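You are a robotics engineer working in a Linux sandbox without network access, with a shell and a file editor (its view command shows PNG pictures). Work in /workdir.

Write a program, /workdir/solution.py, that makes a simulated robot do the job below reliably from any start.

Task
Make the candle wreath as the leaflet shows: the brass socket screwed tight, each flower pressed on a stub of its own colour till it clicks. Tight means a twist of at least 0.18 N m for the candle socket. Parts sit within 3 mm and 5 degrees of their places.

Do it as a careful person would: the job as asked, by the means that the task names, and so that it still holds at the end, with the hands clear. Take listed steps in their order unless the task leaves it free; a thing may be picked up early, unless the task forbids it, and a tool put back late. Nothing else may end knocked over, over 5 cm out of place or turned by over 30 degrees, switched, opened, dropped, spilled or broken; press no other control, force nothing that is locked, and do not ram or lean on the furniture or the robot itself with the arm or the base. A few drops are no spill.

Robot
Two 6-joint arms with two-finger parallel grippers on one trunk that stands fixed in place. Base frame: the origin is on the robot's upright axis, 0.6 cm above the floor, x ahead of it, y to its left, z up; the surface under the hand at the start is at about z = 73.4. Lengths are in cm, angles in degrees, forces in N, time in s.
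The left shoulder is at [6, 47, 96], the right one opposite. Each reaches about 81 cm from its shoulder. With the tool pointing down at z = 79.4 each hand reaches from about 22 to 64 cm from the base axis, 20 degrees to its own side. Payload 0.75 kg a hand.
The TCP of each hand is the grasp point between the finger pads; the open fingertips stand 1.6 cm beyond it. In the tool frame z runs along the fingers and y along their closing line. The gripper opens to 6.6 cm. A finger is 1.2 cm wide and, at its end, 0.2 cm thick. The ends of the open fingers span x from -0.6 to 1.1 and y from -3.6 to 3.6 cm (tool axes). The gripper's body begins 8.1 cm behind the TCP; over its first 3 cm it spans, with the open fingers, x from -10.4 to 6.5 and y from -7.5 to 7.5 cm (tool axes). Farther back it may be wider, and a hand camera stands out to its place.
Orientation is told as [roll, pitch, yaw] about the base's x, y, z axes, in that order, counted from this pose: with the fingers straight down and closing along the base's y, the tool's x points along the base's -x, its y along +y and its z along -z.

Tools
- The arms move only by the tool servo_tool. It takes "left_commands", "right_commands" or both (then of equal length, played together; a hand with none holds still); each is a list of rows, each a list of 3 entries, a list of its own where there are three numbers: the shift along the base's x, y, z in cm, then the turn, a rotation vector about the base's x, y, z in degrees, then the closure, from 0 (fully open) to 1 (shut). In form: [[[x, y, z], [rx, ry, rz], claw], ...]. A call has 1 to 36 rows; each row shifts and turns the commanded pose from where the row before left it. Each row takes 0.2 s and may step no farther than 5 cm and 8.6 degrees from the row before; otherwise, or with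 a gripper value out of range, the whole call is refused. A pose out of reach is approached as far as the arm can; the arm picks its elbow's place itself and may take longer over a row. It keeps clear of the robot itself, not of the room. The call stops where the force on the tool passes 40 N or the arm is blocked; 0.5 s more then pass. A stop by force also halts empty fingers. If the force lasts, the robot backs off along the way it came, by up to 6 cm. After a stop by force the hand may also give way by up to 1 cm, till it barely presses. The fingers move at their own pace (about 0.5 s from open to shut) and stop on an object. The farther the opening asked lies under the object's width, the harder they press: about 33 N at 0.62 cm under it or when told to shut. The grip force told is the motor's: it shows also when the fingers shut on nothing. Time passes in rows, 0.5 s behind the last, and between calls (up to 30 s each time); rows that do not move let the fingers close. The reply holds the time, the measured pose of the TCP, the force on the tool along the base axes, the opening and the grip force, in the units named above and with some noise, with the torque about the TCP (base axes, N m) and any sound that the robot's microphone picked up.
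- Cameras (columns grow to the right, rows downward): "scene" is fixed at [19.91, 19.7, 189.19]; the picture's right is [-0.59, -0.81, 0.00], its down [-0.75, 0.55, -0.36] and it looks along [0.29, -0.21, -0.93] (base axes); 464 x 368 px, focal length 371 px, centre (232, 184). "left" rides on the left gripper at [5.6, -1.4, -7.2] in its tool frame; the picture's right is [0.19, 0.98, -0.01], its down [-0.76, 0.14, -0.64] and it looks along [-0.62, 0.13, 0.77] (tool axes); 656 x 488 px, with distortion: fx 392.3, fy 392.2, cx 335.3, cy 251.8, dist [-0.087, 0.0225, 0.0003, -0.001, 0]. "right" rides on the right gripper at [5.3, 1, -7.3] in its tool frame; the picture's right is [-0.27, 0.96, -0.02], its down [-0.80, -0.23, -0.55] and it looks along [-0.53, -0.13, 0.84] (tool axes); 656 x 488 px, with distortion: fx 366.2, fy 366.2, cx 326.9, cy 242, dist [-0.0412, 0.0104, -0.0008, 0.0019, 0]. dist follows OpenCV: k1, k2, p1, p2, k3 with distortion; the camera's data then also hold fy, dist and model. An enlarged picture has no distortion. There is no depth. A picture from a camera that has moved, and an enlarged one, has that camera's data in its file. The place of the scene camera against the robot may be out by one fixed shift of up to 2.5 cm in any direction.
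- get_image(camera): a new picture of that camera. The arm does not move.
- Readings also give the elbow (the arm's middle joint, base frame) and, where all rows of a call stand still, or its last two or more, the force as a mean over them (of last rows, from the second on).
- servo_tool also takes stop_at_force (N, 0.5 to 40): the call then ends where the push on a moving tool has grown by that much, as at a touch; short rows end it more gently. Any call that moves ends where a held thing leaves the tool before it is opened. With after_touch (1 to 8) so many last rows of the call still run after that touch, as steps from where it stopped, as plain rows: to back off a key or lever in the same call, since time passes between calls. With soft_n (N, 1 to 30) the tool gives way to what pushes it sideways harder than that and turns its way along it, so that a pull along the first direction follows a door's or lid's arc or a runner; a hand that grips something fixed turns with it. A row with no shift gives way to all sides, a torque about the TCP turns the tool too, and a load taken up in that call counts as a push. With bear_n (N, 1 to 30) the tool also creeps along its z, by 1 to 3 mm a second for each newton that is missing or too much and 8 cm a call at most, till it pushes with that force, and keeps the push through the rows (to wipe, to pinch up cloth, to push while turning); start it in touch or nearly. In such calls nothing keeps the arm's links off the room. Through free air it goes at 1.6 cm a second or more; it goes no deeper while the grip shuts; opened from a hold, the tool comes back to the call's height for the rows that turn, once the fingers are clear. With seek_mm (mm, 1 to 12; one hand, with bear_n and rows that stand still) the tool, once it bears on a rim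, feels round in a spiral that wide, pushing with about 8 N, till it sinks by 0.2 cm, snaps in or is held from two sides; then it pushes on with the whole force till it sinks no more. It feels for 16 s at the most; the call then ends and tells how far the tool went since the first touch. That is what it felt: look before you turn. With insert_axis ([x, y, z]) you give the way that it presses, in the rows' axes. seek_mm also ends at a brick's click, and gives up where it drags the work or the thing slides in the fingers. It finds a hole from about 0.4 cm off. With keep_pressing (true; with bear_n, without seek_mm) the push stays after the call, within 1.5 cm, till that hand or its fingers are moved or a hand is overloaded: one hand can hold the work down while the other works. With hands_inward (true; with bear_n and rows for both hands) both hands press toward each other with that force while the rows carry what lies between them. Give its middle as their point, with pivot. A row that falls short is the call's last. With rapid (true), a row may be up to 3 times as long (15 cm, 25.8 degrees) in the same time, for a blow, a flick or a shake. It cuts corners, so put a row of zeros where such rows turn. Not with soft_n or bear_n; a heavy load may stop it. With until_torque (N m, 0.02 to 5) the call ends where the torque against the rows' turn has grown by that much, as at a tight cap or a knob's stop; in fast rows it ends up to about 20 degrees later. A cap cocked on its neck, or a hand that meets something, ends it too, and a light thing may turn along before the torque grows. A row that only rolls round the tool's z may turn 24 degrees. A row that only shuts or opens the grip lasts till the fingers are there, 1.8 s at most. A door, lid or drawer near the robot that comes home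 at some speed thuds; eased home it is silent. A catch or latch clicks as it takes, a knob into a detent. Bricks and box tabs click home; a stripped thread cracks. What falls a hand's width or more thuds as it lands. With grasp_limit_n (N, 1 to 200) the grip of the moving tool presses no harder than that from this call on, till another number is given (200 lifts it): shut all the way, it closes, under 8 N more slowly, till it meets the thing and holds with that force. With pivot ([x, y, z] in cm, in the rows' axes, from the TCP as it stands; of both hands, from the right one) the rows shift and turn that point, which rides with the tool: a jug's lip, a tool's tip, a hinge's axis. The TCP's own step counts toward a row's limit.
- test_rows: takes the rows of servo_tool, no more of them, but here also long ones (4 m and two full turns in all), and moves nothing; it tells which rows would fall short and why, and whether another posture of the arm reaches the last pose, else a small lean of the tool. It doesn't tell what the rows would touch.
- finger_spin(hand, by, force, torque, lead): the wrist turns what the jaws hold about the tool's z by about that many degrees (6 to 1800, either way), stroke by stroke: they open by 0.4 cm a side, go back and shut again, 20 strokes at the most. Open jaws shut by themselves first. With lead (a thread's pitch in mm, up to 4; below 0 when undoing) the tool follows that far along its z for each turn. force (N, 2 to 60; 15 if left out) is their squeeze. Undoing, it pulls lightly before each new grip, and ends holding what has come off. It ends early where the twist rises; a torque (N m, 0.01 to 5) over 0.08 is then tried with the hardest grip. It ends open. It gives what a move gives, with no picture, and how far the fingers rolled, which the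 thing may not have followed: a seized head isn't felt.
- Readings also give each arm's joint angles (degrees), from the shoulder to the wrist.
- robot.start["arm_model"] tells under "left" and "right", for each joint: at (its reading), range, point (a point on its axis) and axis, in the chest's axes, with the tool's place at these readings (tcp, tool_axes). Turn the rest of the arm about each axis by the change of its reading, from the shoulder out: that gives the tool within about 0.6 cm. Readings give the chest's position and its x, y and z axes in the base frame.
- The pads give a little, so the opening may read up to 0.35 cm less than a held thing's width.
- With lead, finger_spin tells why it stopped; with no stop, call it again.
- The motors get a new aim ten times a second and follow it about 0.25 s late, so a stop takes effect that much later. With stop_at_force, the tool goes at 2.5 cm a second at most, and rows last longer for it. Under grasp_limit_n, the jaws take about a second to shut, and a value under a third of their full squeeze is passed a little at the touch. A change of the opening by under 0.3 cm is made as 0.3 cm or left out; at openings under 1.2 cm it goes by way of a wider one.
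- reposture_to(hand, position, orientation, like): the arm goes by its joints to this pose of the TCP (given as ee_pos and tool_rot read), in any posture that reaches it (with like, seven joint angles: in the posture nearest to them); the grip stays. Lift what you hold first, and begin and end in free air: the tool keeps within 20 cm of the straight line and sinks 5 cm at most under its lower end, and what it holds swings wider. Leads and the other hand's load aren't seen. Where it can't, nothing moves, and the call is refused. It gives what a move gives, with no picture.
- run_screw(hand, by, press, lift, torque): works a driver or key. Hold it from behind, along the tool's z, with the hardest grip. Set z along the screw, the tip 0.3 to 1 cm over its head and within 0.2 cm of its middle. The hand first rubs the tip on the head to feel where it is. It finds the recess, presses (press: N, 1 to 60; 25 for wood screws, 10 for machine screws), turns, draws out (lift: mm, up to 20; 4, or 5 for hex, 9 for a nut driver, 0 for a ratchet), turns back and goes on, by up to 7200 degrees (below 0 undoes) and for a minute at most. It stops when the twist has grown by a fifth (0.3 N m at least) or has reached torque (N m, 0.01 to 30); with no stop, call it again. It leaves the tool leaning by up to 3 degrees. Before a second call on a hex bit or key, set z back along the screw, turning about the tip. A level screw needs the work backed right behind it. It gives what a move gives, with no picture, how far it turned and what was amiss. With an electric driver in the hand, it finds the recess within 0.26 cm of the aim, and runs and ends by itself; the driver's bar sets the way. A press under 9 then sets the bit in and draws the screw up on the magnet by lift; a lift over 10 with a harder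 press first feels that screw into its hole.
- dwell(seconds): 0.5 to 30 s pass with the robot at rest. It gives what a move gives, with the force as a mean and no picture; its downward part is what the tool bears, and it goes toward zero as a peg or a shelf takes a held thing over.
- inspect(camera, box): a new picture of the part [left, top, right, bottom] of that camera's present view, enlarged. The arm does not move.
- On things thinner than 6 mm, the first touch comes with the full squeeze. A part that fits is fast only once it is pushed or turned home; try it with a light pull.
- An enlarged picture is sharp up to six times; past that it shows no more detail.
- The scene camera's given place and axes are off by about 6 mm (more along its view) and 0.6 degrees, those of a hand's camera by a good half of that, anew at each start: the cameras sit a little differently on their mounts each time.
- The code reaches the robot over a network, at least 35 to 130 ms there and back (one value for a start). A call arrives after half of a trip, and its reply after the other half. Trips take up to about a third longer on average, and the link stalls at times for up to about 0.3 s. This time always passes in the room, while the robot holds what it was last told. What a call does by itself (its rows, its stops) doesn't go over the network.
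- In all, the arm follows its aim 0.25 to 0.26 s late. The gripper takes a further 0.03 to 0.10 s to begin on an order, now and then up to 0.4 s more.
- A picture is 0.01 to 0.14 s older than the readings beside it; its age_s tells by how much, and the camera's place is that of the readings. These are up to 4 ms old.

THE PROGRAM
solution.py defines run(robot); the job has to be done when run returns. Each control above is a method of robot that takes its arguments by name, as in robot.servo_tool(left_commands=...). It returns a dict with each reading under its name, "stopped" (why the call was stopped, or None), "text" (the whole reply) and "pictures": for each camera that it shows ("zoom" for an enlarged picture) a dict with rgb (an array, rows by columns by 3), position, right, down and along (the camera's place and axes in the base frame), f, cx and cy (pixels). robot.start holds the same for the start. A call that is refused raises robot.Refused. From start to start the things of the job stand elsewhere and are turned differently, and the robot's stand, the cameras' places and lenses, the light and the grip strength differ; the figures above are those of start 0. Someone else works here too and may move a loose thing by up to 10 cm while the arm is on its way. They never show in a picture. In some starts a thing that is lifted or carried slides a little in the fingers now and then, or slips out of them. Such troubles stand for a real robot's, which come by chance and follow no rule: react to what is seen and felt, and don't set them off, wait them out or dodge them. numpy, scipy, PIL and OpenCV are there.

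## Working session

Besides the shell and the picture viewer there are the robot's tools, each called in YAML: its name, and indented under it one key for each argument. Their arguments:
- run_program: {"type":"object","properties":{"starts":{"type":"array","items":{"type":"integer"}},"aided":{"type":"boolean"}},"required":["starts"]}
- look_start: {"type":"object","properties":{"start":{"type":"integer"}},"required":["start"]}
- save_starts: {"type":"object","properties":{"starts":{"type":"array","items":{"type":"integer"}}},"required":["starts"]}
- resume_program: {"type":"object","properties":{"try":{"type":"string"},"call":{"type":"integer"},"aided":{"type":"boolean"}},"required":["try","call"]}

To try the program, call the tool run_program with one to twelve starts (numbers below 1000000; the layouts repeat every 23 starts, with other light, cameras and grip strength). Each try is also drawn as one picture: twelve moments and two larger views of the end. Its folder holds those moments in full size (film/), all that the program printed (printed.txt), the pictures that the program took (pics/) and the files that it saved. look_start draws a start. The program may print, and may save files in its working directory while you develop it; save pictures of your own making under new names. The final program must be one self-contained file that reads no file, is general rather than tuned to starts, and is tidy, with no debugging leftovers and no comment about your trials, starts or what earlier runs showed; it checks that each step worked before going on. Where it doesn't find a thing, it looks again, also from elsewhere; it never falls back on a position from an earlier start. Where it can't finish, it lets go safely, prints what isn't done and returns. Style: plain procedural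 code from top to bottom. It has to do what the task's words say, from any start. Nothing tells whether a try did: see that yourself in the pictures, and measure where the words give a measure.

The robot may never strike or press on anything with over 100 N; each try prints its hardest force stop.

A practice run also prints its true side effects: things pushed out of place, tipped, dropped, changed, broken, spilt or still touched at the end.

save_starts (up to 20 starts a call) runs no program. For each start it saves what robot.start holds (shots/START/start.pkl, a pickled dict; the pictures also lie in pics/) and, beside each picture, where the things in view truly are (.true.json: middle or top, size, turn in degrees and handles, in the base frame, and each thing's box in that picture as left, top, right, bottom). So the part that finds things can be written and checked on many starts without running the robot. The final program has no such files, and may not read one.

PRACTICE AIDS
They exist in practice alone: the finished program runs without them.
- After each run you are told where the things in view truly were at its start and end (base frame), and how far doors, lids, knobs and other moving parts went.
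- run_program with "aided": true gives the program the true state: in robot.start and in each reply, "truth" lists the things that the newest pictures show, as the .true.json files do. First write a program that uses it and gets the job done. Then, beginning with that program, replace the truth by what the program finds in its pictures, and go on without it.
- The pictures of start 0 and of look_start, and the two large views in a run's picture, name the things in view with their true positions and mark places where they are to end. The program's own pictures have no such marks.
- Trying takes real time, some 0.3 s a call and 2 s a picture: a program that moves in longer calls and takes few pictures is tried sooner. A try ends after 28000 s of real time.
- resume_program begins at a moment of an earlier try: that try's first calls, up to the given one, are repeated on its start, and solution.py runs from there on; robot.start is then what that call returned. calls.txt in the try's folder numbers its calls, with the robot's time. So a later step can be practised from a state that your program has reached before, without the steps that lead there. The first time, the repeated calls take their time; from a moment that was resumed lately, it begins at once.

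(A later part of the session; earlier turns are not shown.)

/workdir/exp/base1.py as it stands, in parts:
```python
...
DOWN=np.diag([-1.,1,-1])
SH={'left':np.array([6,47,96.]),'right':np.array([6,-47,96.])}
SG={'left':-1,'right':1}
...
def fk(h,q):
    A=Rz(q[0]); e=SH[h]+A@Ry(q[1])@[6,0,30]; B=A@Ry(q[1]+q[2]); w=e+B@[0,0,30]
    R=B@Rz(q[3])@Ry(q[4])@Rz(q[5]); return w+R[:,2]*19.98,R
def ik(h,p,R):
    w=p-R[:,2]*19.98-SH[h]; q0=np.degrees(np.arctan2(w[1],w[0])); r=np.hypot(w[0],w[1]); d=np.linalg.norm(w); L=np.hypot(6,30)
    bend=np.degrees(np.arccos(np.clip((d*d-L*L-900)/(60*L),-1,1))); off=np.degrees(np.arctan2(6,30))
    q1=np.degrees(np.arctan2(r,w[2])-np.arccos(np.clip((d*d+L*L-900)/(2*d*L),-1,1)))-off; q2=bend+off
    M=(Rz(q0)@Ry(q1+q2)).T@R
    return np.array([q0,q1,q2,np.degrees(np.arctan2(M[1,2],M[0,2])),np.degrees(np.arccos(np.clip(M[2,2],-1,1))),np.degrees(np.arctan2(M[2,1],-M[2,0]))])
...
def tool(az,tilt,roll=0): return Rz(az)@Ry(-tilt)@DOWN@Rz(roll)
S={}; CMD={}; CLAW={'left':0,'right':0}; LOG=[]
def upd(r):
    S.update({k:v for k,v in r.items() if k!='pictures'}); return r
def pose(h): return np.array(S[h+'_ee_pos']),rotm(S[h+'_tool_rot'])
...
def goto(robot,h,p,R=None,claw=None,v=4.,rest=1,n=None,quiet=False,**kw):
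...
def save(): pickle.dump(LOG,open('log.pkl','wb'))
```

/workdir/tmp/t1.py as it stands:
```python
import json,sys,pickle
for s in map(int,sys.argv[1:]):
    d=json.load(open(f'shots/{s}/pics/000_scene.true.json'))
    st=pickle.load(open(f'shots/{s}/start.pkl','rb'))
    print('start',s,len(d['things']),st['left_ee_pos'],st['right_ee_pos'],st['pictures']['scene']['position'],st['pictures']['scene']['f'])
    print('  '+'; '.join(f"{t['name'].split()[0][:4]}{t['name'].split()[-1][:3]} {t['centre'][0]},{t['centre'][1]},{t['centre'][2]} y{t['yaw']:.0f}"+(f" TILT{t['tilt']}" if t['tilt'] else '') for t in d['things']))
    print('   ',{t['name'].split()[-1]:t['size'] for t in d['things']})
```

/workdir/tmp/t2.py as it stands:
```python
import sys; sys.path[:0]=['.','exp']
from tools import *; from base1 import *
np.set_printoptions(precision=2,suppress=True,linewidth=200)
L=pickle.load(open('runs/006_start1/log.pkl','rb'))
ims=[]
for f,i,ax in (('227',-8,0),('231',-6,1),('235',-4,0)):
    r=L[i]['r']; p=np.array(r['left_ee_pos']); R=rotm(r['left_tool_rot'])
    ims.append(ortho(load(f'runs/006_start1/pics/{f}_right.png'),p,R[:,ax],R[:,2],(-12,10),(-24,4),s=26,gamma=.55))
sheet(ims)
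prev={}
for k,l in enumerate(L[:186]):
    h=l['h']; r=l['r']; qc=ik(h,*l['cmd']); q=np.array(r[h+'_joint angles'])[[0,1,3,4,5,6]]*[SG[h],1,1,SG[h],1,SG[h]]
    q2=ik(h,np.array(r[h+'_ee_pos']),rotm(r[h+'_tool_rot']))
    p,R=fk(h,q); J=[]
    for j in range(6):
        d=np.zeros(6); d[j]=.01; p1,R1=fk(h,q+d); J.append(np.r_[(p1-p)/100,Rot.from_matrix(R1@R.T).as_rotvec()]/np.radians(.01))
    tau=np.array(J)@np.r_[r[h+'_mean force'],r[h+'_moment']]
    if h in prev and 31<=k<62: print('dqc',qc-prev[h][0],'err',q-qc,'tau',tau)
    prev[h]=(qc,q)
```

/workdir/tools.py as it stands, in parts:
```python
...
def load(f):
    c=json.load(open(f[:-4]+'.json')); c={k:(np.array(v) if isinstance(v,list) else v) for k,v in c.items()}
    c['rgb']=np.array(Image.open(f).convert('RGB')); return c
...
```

View /workdir/tmp/a.png

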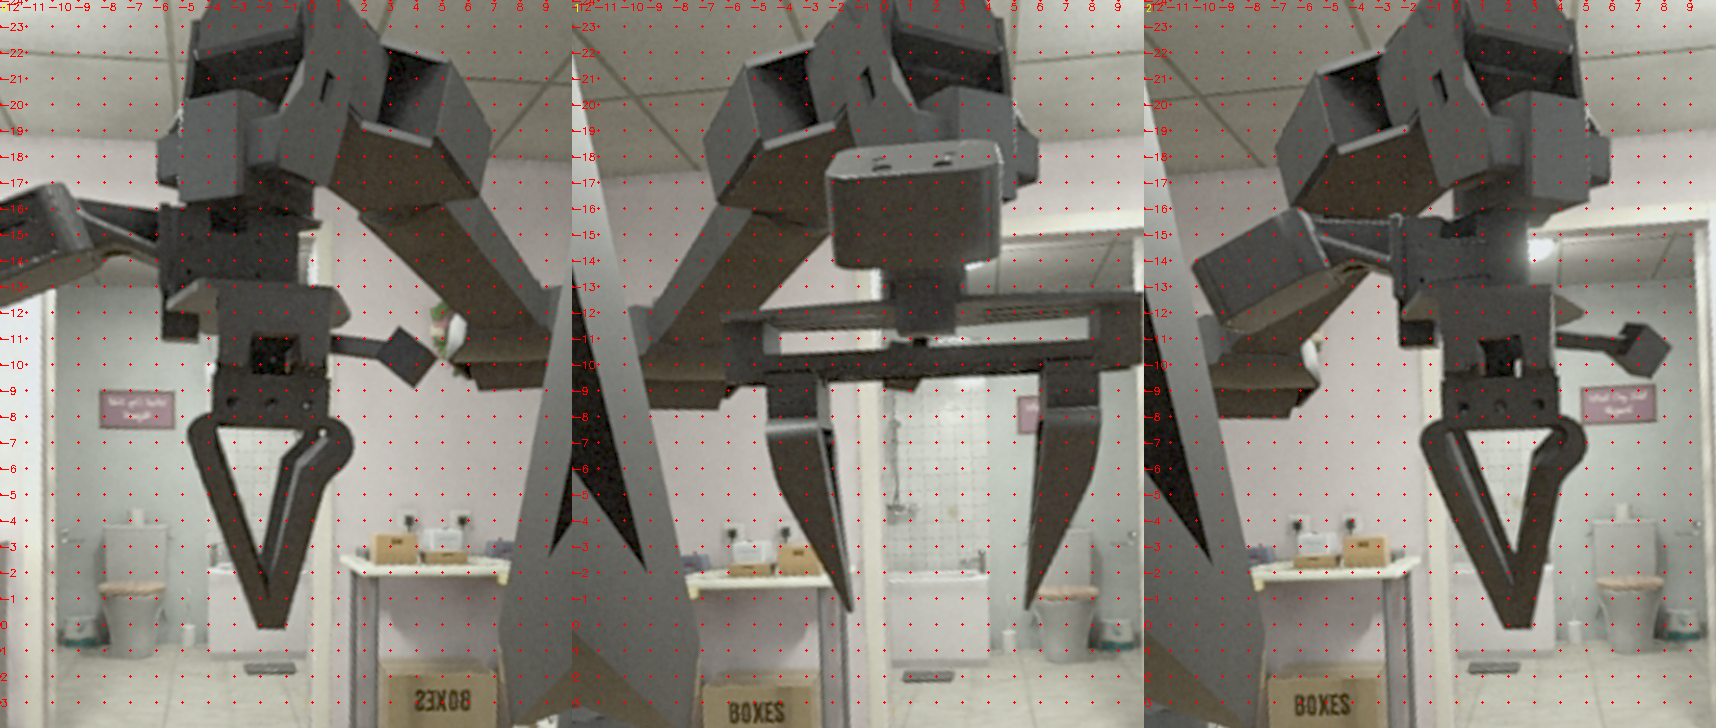

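```bash
cd /workdir && sed -i "s/r\[h+'_mean force'\]/r[h+'_contact_force']/" tmp/t2.py && python3 tmp/t2.py
```

```text
dqc [-10.22  24.76 -29.86  -0.05  -9.61   0.14] err [ 0.1  0.   0.8 -1.6  0.   1.6] tau [-0.6   0.94  2.57 -0.1   1.65  0.01]
dqc [ 0.04  0.69 -0.24  0.17 -0.06  0.17] err [ 0.06 -0.09  1.04 -1.77 -0.34  1.53] tau [ 0.4  -0.48  1.08  0.13  1.1   0.03]
dqc [-0.21 -0.95  1.16 -0.2  -0.55 -0.36] err [ 0.27  0.86 -0.22 -1.58  0.2   1.89] tau [ 0.93 -0.42 -0.52  0.13 -0.38 -0.03]
dqc [ 0.02  0.67 -0.62 -0.02  0.46 -0.11] err [ 0.25  0.19  0.6  -1.25 -0.46  1.2 ] tau [-0.68 -0.13  0.43 -0.17  0.31 -0.03]
dqc [-0.29 -0.05  0.18 -0.33 -0.21 -0.23] err [ 0.54  0.24  0.32 -1.72  0.05  2.03] tau [0.07 0.76 2.6  0.06 1.75 0.02]
dqc [-2.66 -1.5   0.82  0.03  1.21  0.04] err [ 0.31  1.74 -0.1  -1.45 -0.05  1.29] tau [ 0.05  0.58 -1.78 -0.05 -1.69 -0.03]
dqc [ 3.17  1.03 -0.53  0.25 -1.22  0.55] err [ 0.14  0.71  0.53 -1.5   0.17  1.54] tau [-0.32  0.59  0.97 -0.11  0.64 -0.03]
dqc [ 2.07 -1.73  0.84  1.8  -0.97  0.27] err [ 0.27  1.94 -0.01 -1.71  0.04  1.47] tau [-0.19  0.71 -1.26 -0.11 -1.21 -0.07]
dqc [ 0.21  1.14 -2.06 -2.77  0.99 -0.33] err [ 0.05  0.7   0.65 -1.53 -0.25  1.71] tau [-0.63  1.34  2.14 -0.01  1.22  0.06]
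dqc [-2.53  0.65  0.03  0.82  1.17  0.32] err [ 0.38  0.06  0.72 -2.05 -0.23  1.99] tau [0.18 0.16 1.12 0.13 0.85 0.07]
dqc [-0.22 -0.24  0.42  0.26 -1.05 -0.7 ] err [ 0.5   0.29  0.01 -1.71  0.22  1.99] tau [-0.24 -0.99 -0.78 -0.12 -0.24 -0.03]
dqc [ 1.3  -0.46 -0.43 -1.07 -5.65  0.62] err [ 0.2   0.75  0.34 -1.94  0.17  1.97] tau [-0.41  1.53  2.27  0.06  1.3   0.11]
dqc [-1.2   0.56  0.66  0.71  5.44 -0.04] err [ 0.5   0.19  0.18 -1.85 -0.17  1.81] tau [ 0.02 -0.71 -1.21  0.01 -0.75  0.01]
dqc [ 0.01  0.36 -0.31  0.44  0.05  0.06] err [ 0.49  0.03  0.49 -1.79 -0.22  1.65] tau [ 0.33  0.07  1.73  0.01  1.26 -0.06]
dqc [ 0.92  0.39 -3.68  0.17  0.35 -0.4 ] err [ 0.16  0.24  0.37 -1.66  0.23  1.65] tau [-0.45  0.74  2.59 -0.09  1.88 -0.02]
dqc [-0.62 -0.43  3.69 -0.4   0.39 -0.18] err [ 0.28  0.78 -0.12 -1.96 -0.07  1.73] tau [ 0.51 -0.64 -1.48  0.15 -1.01  0.05]
dqc [ 0.04 -0.36 -0.01 -0.14 -0.17  0.44] err [ 0.25  1.14 -0.11 -1.72  0.1   1.3 ] tau [-0.72 -0.27 -1.13 -0.22 -0.76 -0.06]
dqc [-1.16  0.54  1.04  0.16  0.22 -0.48] err [ 0.5   0.6   0.14 -1.99 -0.22  2.08] tau [-0.44 -0.61 -1.1  -0.13 -0.6  -0.02]
dqc [ 0.81 -0.01 -2.47  0.76 -0.65  0.73] err [-0.01  0.61  0.21 -1.44  0.43  1.34] tau [ 0.58  1.15  2.64  0.06  1.7  -0.05]
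dqc [ 0.61 -1.37  2.7  -2.35 -0.81 -0.12] err [-0.02  1.97 -0.39 -1.6   0.04  1.66] tau [ 0.27 -0.52 -2.93  0.11 -2.16  0.06]
dqc [-0.04  0.82 -2.61  1.51  1.02  1.45] err [ 0.12  1.15  0.33 -1.91  0.22  1.61] tau [-0.18  1.59  1.91 -0.08  0.95 -0.06]
dqc [-0.74  0.86  1.31 -0.07  0.46 -1.71] err [ 0.46  0.29  0.12 -2.04 -0.14  2.11] tau [ 0.2  -1.83 -1.84  0.14 -0.92  0.1 ]
dqc [ 0.68  0.24  1.11 -1.11  1.56  0.96] err [-0.02  0.06  0.21 -1.52 -0.3   1.45] tau [-0.15 -0.63  0.21  0.06  0.28  0.05]
dqc [-1.04 -1.81 -0.87  0.73 -2.76 -0.14] err [ 0.22  1.87  0.48 -1.65  0.26  1.29] tau [-0.06  2.2   1.38  0.06  0.47  0.04]
dqc [ 0.7   1.19  0.29  0.32  0.58 -0.53] err [ 0.02  0.68  0.49 -1.77 -0.52  1.72] tau [-0.19 -1.06 -2.02 -0.07 -1.2  -0.03]
dqc [ 0.57  2.1  -2.59 -2.63 -1.55 -0.04] err [ 0.05 -0.22  1.18 -1.64  0.23  1.75] tau [-0.55  0.68  2.4   0.    1.79  0.05]
dqc [-1.43 -4.27  0.94  0.95  2.47  1.34] err [ 0.37  1.85  0.24 -1.99 -0.23  1.91] tau [ 0.47  0.98 -1.02  0.06 -1.18 -0.02]
dqc [ 0.56  0.79  2.3   2.19  2.45 -3.78] err [ 0.01  1.06  0.04 -1.28  0.01  1.09] tau [-0.07 -0.44 -1.64 -0.08 -1.27 -0.03]
dqc [ 0.86  0.8  -0.48 -1.62 -1.07  0.85] err [-0.04  0.26  0.52 -1.26 -0.22  1.34] tau [-0.19 -0.95 -1.45 -0.03 -0.79 -0.  ]
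dqc [-0.78  0.71 -0.7   1.49 -2.1   1.67] err [ 0.44 -0.25  1.12 -1.95 -0.02  1.67] tau [-0.01  0.64  2.6  -0.05  1.93 -0.04]
dqc [-0.55 -0.57  0.17 -0.18  0.21 -0.03] err [ 0.29  0.33  0.64 -1.27 -0.13  1.5 ] tau [ 0.14  1.46  2.75 -0.01  1.64 -0.06]
```

```bash
cd /workdir && cat >> exp/base1.py <<'EOF'
CAM={}
def init(robot):
    upd(robot.start)
    for h in SH:
        p,R=pose(h); CMD[h]=(p,DOWN.copy())
        c=robot.start['pictures'][h]; R=np.array(robot.start['arm_model'][h]['tool_axes']).T
        CAM[h]=(R.T@(c['position']-p),R.T@np.array([c['right'],c['down'],c['along']]).T,c)
def viewpose(h,target,az,tilt,dist,roll=0,up=15):
    R=tool(az,tilt,roll); t,C,c=CAM[h]
    a=np.radians(38-up); d=R@np.array([-np.sin(a),0,np.cos(a)])
    return np.array(target)-d*dist-R@t,R
def zoom(robot,h,P,rad):
    p,R=pose(h); t,C,c=CAM[h]; v=(R@C).T@(np.array(P)-p-R@t)
    u=c['f']*v[0]/v[2]+c['cx']; w=c['f']*v[1]/v[2]+c['cy']; s=min(c['f']*rad/v[2],243)
    u=np.clip(u,s*1.34,656-s*1.34); w=np.clip(w,s,488-s)
    return robot.inspect(camera=h,box=[int(u-s*1.34),int(w-s),int(u+s*1.34),int(w+s)])
EOF
cat exp/base1.py > solution.py; cat >> solution.py <<'EOF'
def run(robot):
    init(robot)
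    B=np.array([61.2,8.1,77])
    h='left'
    goto(robot,h,*viewpose(h,B,-35,10,28)); robot.get_image(camera=h); zoom(robot,h,B,3); zoom(robot,h,B+[-11,1,0],4)
    goto(robot,h,*viewpose(h,B+[0,0,1],-35,45,22)); robot.get_image(camera=h); zoom(robot,h,B,3); zoom(robot,h,B+[-7,3,2],3);zoom(robot,h,B+[-11,1,0],4)
    goto(robot,h,[45,40,100],tool(0,10))
    goto(robot,h,*viewpose(h,[58,50,77],5,-10,22)); robot.get_image(camera=h); zoom(robot,h,[58,50,77],6)
    goto(robot,h,*viewpose(h,[58,50,77],5,45,22)); robot.get_image(camera=h); zoom(robot,h,[56,50,77],4);zoom(robot,h,[51.8,44.1,77.3],3.5)
    goto(robot,h,[45,40,100],tool(0,10))
    goto(robot,h,*viewpose(h,[36.4,25.5,75.3],-35,20,20));zoom(robot,h,[36.4,25.5,75.3],4)
    goto(robot,h,[45,30,100],tool(0,10))
    goto(robot,h,*viewpose(h,[74.2,22.3,76.8],-20,20,22));zoom(robot,h,[74.2,22.3,76.8],7)
    # push test on the base edge
    robot.inspect(camera='scene',box=[180,135,275,225])
    goto(robot,h,[55,22,86],tool(-27,10),claw=1)
    goto(robot,h,[55,22,79.5],v=1)
    for z in (79,78.5,78,77.5,77,76.5,76,75,74,73,72,71):
        goto(robot,h,[55,22,z],v=.3,rest=2)
    for z in (73,75,76,77,77.5):
        goto(robot,h,[55,22,z],v=.5,rest=2)
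    for y in (21,20,19,18,17,16,15):
        goto(robot,h,[55,y,77.5],v=.5,rest=2)
    robot.inspect(camera='scene',box=[180,135,275,225])
    goto(robot,h,[55,21,77.5],v=.5,rest=2)
    goto(robot,h,[55,21,87.5],v=2,rest=2)
    h='right'
    goto(robot,h,[30,-20,100],tool(40,10))
    goto(robot,h,*viewpose(h,[44.9,.9,79],50,45,22));zoom(robot,h,[44.9,.9,79],6)
    goto(robot,h,[30,-30,100],tool(20,10))
    goto(robot,h,*viewpose(h,[47.2,-33.5,80.9],20,30,26));zoom(robot,h,[47.2,-33.5,80.9],8)
    save()
EOF
```

```text
(no output)
```

run_program:
  starts: [1]

```text
start 1: the program ran to its end; ended at 72 s after 59 calls; force stops 3, the hardest at 50 N; side effects: none; picture: runs/007_start1/film.png
truly, at the start (base frame, cm): leafy arc middle [77.5, 39.7, 76.8], turned 103.0 degrees; leafy arc middle [74.2, 22.3, 76.8], turned -48.0 degrees; leafy arc middle [69.0, -11.7, 76.8], turned -46.0 degrees; leafy arc middle [70.7, -34.2, 76.8], turned 9.0 degrees; brass drip ring middle [36.4, 25.5, 75.3], turned -32.0 degrees; battery candle middle [44.9, 0.9, 78.6], turned -93.0 degrees; clear chimney middle [47.2, -33.5, 80.9], turned 58.0 degrees; purple bow middle [60.1, 50.3, 76.4], turned -80.0 degrees; pink silk flower middle [51.8, 44.1, 77.3], turned 20.0 degrees; yellow silk flower middle [59.5, 26.9, 77.3], turned 175.0 degrees; pink silk flower middle [47.7, 22.4, 76.2], turned 173.0 degrees; yellow silk flower middle [48.2, -8.7, 77.3], turned -46.0 degrees; pink silk flower middle [52.9, -21.0, 77.3], turned 162.0 degrees; yellow silk flower middle [57.5, -38.7, 76.2], turned 171.0 degrees; pink silk flower middle [72.8, 52.2, 76.2], turned -10.0 degrees; yellow silk flower middle [44.9, -28.1, 77.3], turned 56.0 degrees
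truly, at the end (base frame, cm): leafy arc middle [77.4, 39.7, 76.8], turned 103.0 degrees; leafy arc middle [74.2, 22.3, 76.8], turned -48.0 degrees; leafy arc middle [69.0, -11.7, 76.8], turned -46.0 degrees; leafy arc middle [70.7, -34.2, 76.8], turned 9.0 degrees; brass drip ring middle [36.4, 25.5, 75.3], turned -32.0 degrees; battery candle middle [44.9, 0.9, 78.6], turned -93.0 degrees; clear chimney middle [47.2, -33.5, 80.9], turned 58.0 degrees; purple bow middle [60.1, 50.3, 76.4], turned -80.0 degrees; pink silk flower middle [33.4, 46.2, 76.2], turned 151.0 degrees; yellow silk flower middle [59.5, 26.9, 77.3], turned 175.0 degrees; pink silk flower middle [47.7, 22.4, 76.2], turned 173.0 degrees; yellow silk flower middle [48.2, -8.8, 77.3], turned -46.0 degrees; pink silk flower middle [52.9, -21.0, 77.3], turned 162.0 degrees; yellow silk flower middle [57.5, -38.7, 76.2], turned 171.0 degrees; pink silk flower middle [72.8, 52.2, 76.2], turned -10.0 degrees; yellow silk flower middle [44.9, -28.1, 77.3], turned 56.0 degrees
.8, -8.4] F [2.9, -0.8, 1.4] [0.0, 0.13, 0.03] w 0.0 stopped in row 5 (left hand): the force on the tool passed its limit at 40 N (the readings are from after the stop); the commanded pose is now the measured one
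left cmd [55. 22. 71.] -> [65.79, 35.0, 77.74] [1.4, -55.4, -8.6] F [-5.6, 0.5, 8.4] [0.03, 0.14, 0.0] w 0.0 None
left cmd [55. 22. 73.] -> [65.43, 35.09, 77.79] [1.4, -53.7, -8.5] F [4.5, -1.0, -5.6] [0.05, -0.19, -0.04] w 0.0 None
left cmd [55. 22. 75.] -> [65.48, 35.06, 79.63] [1.4, -53.6, -8.5] F [6.7, -1.3, -6.2] [0.03, -0.19, -0.03] w 0.0 None
left cmd [55. 22. 76.] -> [65.47, 35.08, 80.68] [1.5, -53.7, -8.6] F [7.6, -1.0, -4.9] [0.05, -0.15, 0.01] w 0.0 None
left cmd [55. 22. 77.] -> [65.45, 35.09, 81.68] [1.5, -53.6, -8.6] F [6.6, -0.3, -6.2] [0.05, -0.12, 0.0] w 0.0 None
left cmd [55.  22.  77.5] -> [65.43, 35.11, 82.03] [1.5, -53.4, -8.6] F [5.0, 0.2, -5.2] [0.05, -0.15, -0.01] w 0.0 None
left cmd [55.  21.  77.5] -> [65.15, 34.21, 81.94] [1.5, -53.0, -8.6] F [-0.6, -0.1, -3.2] [0.02, 0.04, -0.09] w 0.0 None
left cmd [55.  20.  77.5] -> [65.32, 33.2, 82.43] [1.4, -53.4, -8.6] F [-2.3, 1.2, -0.9] [0.03, 0.09, -0.16] w 0.0 None
left cmd [55.  19.  77.5] -> [65.36, 32.21, 82.78] [1.4, -53.8, -8.6] F [-2.7, 0.2, 0.7] [-0.02, 0.12, -0.11] w 0.0 None
left cmd [55.  18.  77.5] -> [65.44, 31.15, 83.18] [1.3, -54.2, -8.6] F [-5.2, 1.7, 2.7] [-0.02, 0.07, -0.15] w 0.0 None
left cmd [55.  17.  77.5] -> [65.47, 30.15, 83.4] [1.3, -54.4, -8.6] F [-6.1, 2.0, 3.7] [-0.04, 0.09, -0.15] w 0.0 None
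left cmd [55.  16.  77.5] -> [65.55, 29.21, 83.39] [1.4, -54.5, -8.5] F [-4.9, 2.7, 3.6] [-0.02, 0.1, -0.14] w 0.0 None
left cmd [55.  15.  77.5] -> [65.43, 28.14, 83.4] [1.4, -54.4, -8.7] F [-6.3, 3.3, 3.0] [-0.02, 0.1, -0.12] w 0.0 None
left cmd [55.  21.  77.5] -> [65.56, 33.89, 82.16] [1.7, -53.7, -8.9] F [7.2, -2.5, -5.4] [0.0, -0.13, 0.11] w 0.0 None
left cmd [55.  21.  87.5] -> [65.5, 33.93, 91.64] [1.6, -52.9, -8.9] F [1.0, 0.5, -3.7] [0.0, -0.13, -0.13] w 0.0 None
right cmd [ 30. -20. 100.] -> [29.92, -19.97, 99.89] [0.0, -8.9, 40.0] F [4.0, 5.5, 0.7] [-0.17, 0.08, 0.0] w 6.59 None
right cmd [38.21 -9.6  85.59] -> [37.57, -10.4, 86.67] [0.1, -42.3, 49.5] F [-1.4, -1.2, 1.5] [-0.1, 0.06, 0.09] w 6.59 None
right cmd [ 30. -30. 100.] -> [29.25, -30.52, 100.62] [-0.6, -6.9, 20.0] F [-0.3, 0.1, -3.2] [0.06, -0.17, 0.0] w 6.59 None
right cmd [ 35.15 -39.62  92.87] -> [34.64, -40.03, 94.19] [0.3, -27.7, 19.7] F [0.8, 1.5, 2.4] [-0.02, 0.13, 0.01] w 6.59 None
```

```bash
cd /workdir && d=$(ls -d runs/* | tail -1); python3 tools.py 4 490 $(ls $d/pics/*.png | tail -n +4)
```

```text
(no output)
```

View /workdir/tmp/a.png

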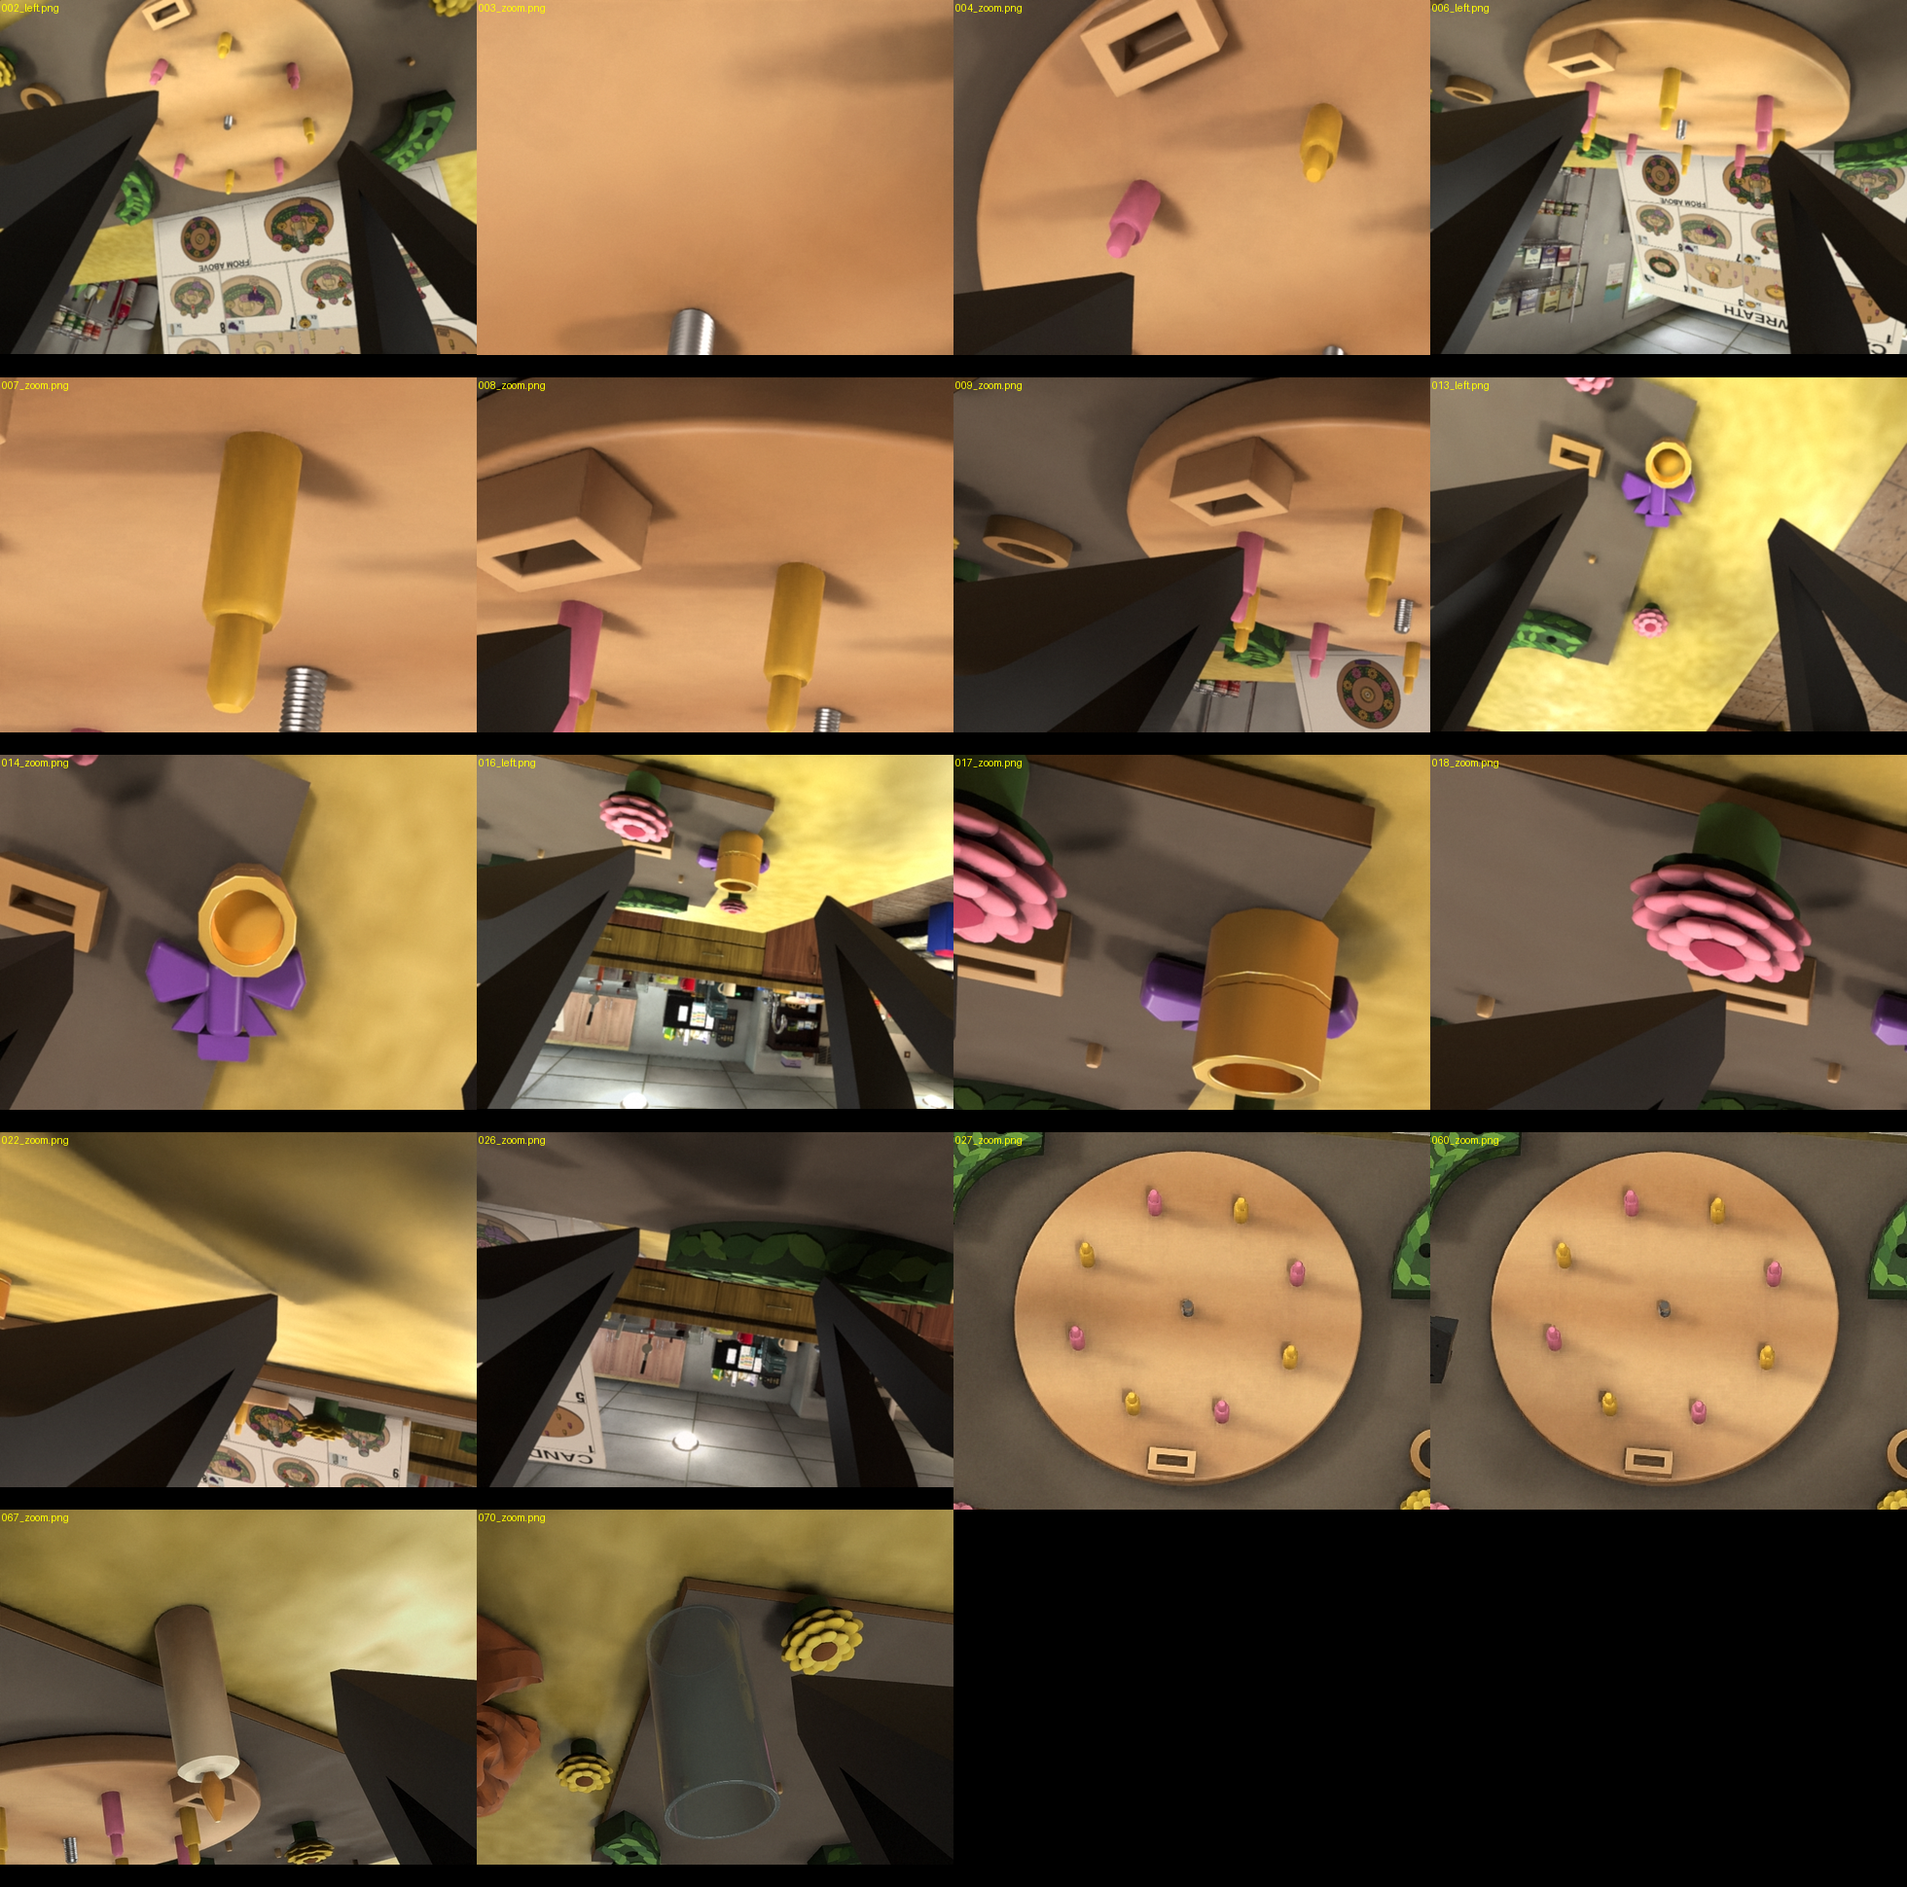

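```bash
cd /workdir && head -24 runs/007_start1/printed.txt | cut -c1-250
```

```text
left cmd [54.56 14.05 94.54] -> [54.47, 14.08, 94.37] [0.0, -8.8, -35.1] F [-11.9, 7.6, -2.0] [-0.05, -0.16, -0.01] w 6.59 None
left cmd [52.19 15.71 85.04] -> [51.82, 15.63, 83.99] [-0.4, -43.1, -35.0] F [6.0, -2.6, -3.7] [0.05, 0.14, -0.03] w 6.59 None
left cmd [ 45.  40. 100.] -> [44.85, 39.83, 99.31] [0.2, -7.8, -0.3] F [1.6, 0.1, -3.8] [-0.1, -0.13, -0.01] w 6.59 None
left cmd [56.94 50.98 90.66] -> [56.72, 50.81, 90.69] [0.0, 10.9, 4.9] F [-11.6, -0.9, -1.5] [0.04, -0.16, 0.01] w 6.59 None
left cmd [46.2  50.04 84.04] -> [46.03, 50.07, 83.89] [-0.2, -43.1, 4.7] F [5.4, 0.9, -4.0] [0.01, 0.17, -0.05] w 6.59 None
left cmd [ 45.  40. 100.] -> [45.41, 48.93, 85.43] [0.3, -39.2, 3.8] F [-0.7, -1.6, -3.6] [0.08, -0.13, 0.02] w 6.59 None
left cmd [31.84 29.99 85.19] -> [37.55, 42.77, 76.83] [-3.5, -51.7, -14.4] F [-4.0, 1.6, 2.9] [-0.32, 0.07, -0.21] w 6.59 stopped in row 7 (left hand): the force on the tool passed its limit at 50 N (the readings are from after the stop); the command
left cmd [ 45.  30. 100.] -> [50.5, 42.93, 91.29] [2.2, -41.6, 15.9] F [-6.0, 2.8, -0.5] [-0.15, -0.08, -0.07] w 6.59 None
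left cmd [67.36 25.93 88.15] -> [72.57, 38.45, 78.89] [-2.0, -50.8, -1.0] F [-5.3, 2.0, 4.9] [0.11, 0.06, 0.06] w 6.59 None
left cmd [55. 22. 86.] -> [61.46, 35.85, 77.75] [1.8, -42.8, -9.1] F [7.0, 2.0, 2.9] [-0.1, 0.02, -0.03] w 0.0 None
left cmd [55.  22.  79.5] -> [62.16, 35.67, 77.81] [1.7, -45.4, -9.3] F [2.2, -0.1, -0.2] [-0.02, 0.02, 0.0] w 0.0 stopped in row 5 (left hand): the force on the tool passed its limit at 43 N (the readings are from after the stop); the commanded pose
left cmd [55. 22. 79.] -> [62.23, 35.61, 77.85] [1.4, -45.7, -9.0] F [-0.2, 0.4, 3.1] [-0.1, 0.12, 0.0] w 0.0 None
left cmd [55.  22.  78.5] -> [62.28, 35.57, 77.79] [1.5, -46.1, -9.0] F [-7.1, 1.7, 10.2] [-0.09, 0.2, 0.01] w 0.0 None
left cmd [55. 22. 78.] -> [62.56, 35.54, 77.8] [1.5, -47.0, -9.0] F [-3.8, 0.8, 9.5] [0.0, 0.03, -0.07] w 0.0 None
left cmd [55.  22.  77.5] -> [62.87, 35.51, 77.75] [1.5, -47.6, -9.0] F [-3.6, 0.1, 14.2] [-0.09, 0.13, -0.01] w 0.0 None
left cmd [55. 22. 77.] -> [63.12, 35.47, 77.77] [1.6, -48.3, -8.9] F [-2.0, 0.9, 15.9] [-0.12, 0.09, -0.01] w 0.0 None
left cmd [55.  22.  76.5] -> [63.43, 35.41, 77.75] [1.5, -49.1, -8.8] F [-3.2, 1.1, 18.8] [-0.08, 0.09, 0.0] w 0.0 None
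left cmd [55. 22. 76.] -> [63.66, 35.4, 77.74] [1.5, -49.7, -8.8] F [-2.9, 0.5, 21.6] [-0.09, 0.11, 0.02] w 0.0 None
left cmd [55. 22. 75.] -> [64.13, 35.28, 77.72] [1.6, -50.9, -8.9] F [-5.1, 0.6, 27.1] [-0.09, 0.03, 0.02] w 0.0 None
left cmd [55. 22. 74.] -> [64.57, 35.18, 77.71] [1.6, -52.1, -8.9] F [-5.8, 2.3, 30.7] [-0.1, 0.0, 0.06] w 0.0 None
left cmd [55. 22. 73.] -> [65.08, 35.09, 77.67] [1.5, -53.4, -8.8] F [-8.3, 1.7, 36.9] [-0.1, -0.04, 0.01] w 0.0 None
left cmd [55. 22. 72.] -> [65.61, 34.97, 77.76] [1.0, -54.8, -8.4] F [2.9, -0.8, 1.4] [0.0, 0.13, 0.03] w 0.0 stopped in row 5 (left hand): the force on the tool passed its limit at 40 N (the readings are from after the stop); the commanded pose is n
left cmd [55. 22. 71.] -> [65.79, 35.0, 77.74] [1.4, -55.4, -8.6] F [-5.6, 0.5, 8.4] [0.03, 0.14, 0.0] w 0.0 None
left cmd [55. 22. 73.] -> [65.43, 35.09, 77.79] [1.4, -53.7, -8.5] F [4.5, -1.0, -5.6] [0.05, -0.19, -0.04] w 0.0 None
```

```bash
cd /workdir && python3 -c "
import pickle
L=pickle.load(open('runs/007_start1/log.pkl','rb'))
for l in (L[5],L[6]): print([x for x in l['r']['text'].split('\n') if not x.startswith('right')])
"
```

```text
['t: 12.2', 'left_ee_pos: [45.41, 48.93, 85.43]', 'left_tool_rot: [0.3, -39.2, 3.8]', 'left_contact_force: [-0.7, -1.6, -3.6]', 'left_moment: [0.08, -0.13, 0.02]', 'left_gripper_width: 6.59', 'left_finger_force: 0.1', 'left_joint angles: [-2.1, 6.2, 0.0, 137.7, 26.0, -3.3, -24.6]', 'left_elbow: [15.21, 47.3, 125.2]', "left hand out of reach, approached as far as the arm can: row 1 (row 1: the arm can't take that pose from this posture; short by 1.6 cm and 3.0 degrees)", "left joints allow a turn about the tool's z of: [160.0, -220.0]", 'chest position: [0.01, 0.0, 96.01]', 'chest axes: [[1.0, 0.0, 0.0], [0.0, 1.0, 0.0],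 [0.0, 0.0, 1.0]]']
['t: 14.5', 'left_ee_pos: [37.55, 42.77, 76.83]', 'left_tool_rot: [-3.5, -51.7, -14.4]', 'left_contact_force: [-4.0, 1.6, 2.9]', 'left_moment: [-0.32, 0.07, -0.21]', 'left_gripper_width: 6.59', 'left_finger_force: 0.0', 'left_joint angles: [-2.9, 30.0, 0.0, 156.5, -20.2, -57.8, -0.1]', 'left_elbow: [26.09, 47.99, 118.99]', "left joints allow a turn about the tool's z of: [170.0, -170.0]", 'chest position: [0.0, -0.01, 96.01]', 'chest axes: [[1.0, 0.0, 0.0002], [0.0, 1.0, 0.0001], [-0.0002, -0.0001, 1.0]]', 'stops so far: 1, the hardest at 50 N', 'stopped in row 7 (left hand): the force on the tool passed its limit at 50 N (the readings are from after the stop); the commanded pose is now the measured one']
```

```bash
cd /workdir
cat >> exp/base1.py <<'EOF'
def joints(h): return np.array(S[h+'_joint angles'])[[0,1,3,4,5,6]]*[SG[h],1,1,SG[h],1,SG[h]]
QC={}
def extra(r): return [x for x in r['text'].split('\n') if not x.startswith(('right_','left_','chest','t:','left joints','right joints','stops so'))]
def note(h,r,q,tag='',quiet=False):
    LOG.append(dict(h=h,q=q.copy(),tag=tag,r={k:v for k,v in r.items() if k!='pictures'}))
    if not quiet or extra(r): print(tag,h[0],r['t'],r[h+'_ee_pos'],r[h+'_tool_rot'],'e',(joints(h)-q).round(1),'F',r[h+'_contact_force'],r[h+'_moment'],'w',r[h+'_gripper_width'],extra(r))
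def repos(robot,h,q,quiet=False):
    q=np.array(q,float); p,R=fk(h,q); like=q*[SG[h],1,1,SG[h],1,SG[h]]
    r=upd(robot.reposture_to(hand=h,position=list(p),orientation=list(Rot.from_matrix(R@DOWN).as_euler('xyz',degrees=True)),like=list(np.insert(like,2,0))))
    CMD[h]=(p,R); QC[h]=q; note(h,r,q,'repos',quiet); return r
def jmove(robot,h,*qs,claw=None,v=4.,rest=1,quiet=False,tag='',**kw):
    rows=[]
    if claw is not None: CLAW[h]=claw
    for q in qs:
        q=np.array(q,float); q0=QC[h]; p,R=fk(h,q); p0,R0=CMD[h]
        n=int(max(1,np.ceil(np.linalg.norm(p-p0)/v),np.ceil(np.abs(q-q0).max()/(v*1.2)),np.ceil(np.degrees(Rot.from_matrix(R@R0.T).magnitude())/7)))
        for i in range(1,n+1):
            p,R=fk(h,q0+(q-q0)*i/n); p0,R0=CMD[h]
            rows.append([list(p-p0),list(Rot.from_matrix(R@R0.T).as_rotvec(degrees=True)),CLAW[h]]); CMD[h]=(p,R)
        QC[h]=q
    r=upd(robot.servo_tool(**{h+'_commands':rows+[[[0,0,0],[0,0,0],CLAW[h]]]*rest},**kw))
    note(h,r,q,tag,quiet)
    if r['stopped'] or 'out of reach' in r['text']: CMD[h]=pose(h); QC[h]=joints(h)
    return r
EOF
cat exp/base1.py > solution.py; cat >> solution.py <<'EOF'
def run(robot):
    init(robot); h='left'
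    try: go(robot,h)
    finally: save()
def go(robot,h):
    robot.inspect(camera='scene',box=[180,135,275,225])
    R=tool(-25,10)
    t=time.time(); repos(robot,h,ik(h,np.array([54,22,92.]),R)); print(time.time()-t)
    t=time.time(); repos(robot,h,ik(h,np.array([54,22,91.5]),R)); print(time.time()-t)
    jmove(robot,h,ik(h,np.array([54,22,82.]),R),claw=1)
    rng=np.random.default_rng(1)
    for i in range(10):
        d=np.r_[rng.normal(size=2)*.3,0]; q=ik(h,np.array([54,22,81.])+d,R)
        r=jmove(robot,h,q+[1,-4,-2,1.5,-1.5,1.5],q+[.7,-3,-1.5,1,-1,1],q+[.3,-1.5,-.8,.5,-.5,.5],q+[.1,-.5,-.3,.2,-.2,.2],q,quiet=True,tag='rep'); print((pose(h)[0]-fk(h,q)[0]).round(2),(joints(h)-q).round(1))
    for z in (79,78,77,76,75,74,73,75,77,78.5):
        jmove(robot,h,ik(h,np.array([54,22,z]),R),v=.3,rest=2,tag='press')
    for y in (21,20,19,18,17,16,15,14,13,12):
        jmove(robot,h,ik(h,np.array([54+(22-y)*.4,y,78.5]),R),v=.5,rest=2,tag='push')
        if S['stopped']: break
    robot.inspect(camera='scene',box=[180,135,275,225])
    jmove(robot,h,ik(h,np.array([54,22,78.5]),R),v=1); jmove(robot,h,ik(h,np.array([54,22,93]),R),claw=0)
    for q in ([-20,20,100,0,30,0],[-20,20,110,0,-20,0],[-40,20,110,0,0,0],[-30,10,110,0,0,20],[-30,10,110,20,0,20],[-20,20,100,-20,30,0],[-20,10,110,20,-30,0]):
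        jmove(robot,h,q,tag='sing')
    robot.inspect(camera='scene',box=[180,135,275,225])
EOF
```

```text
(no output)
```

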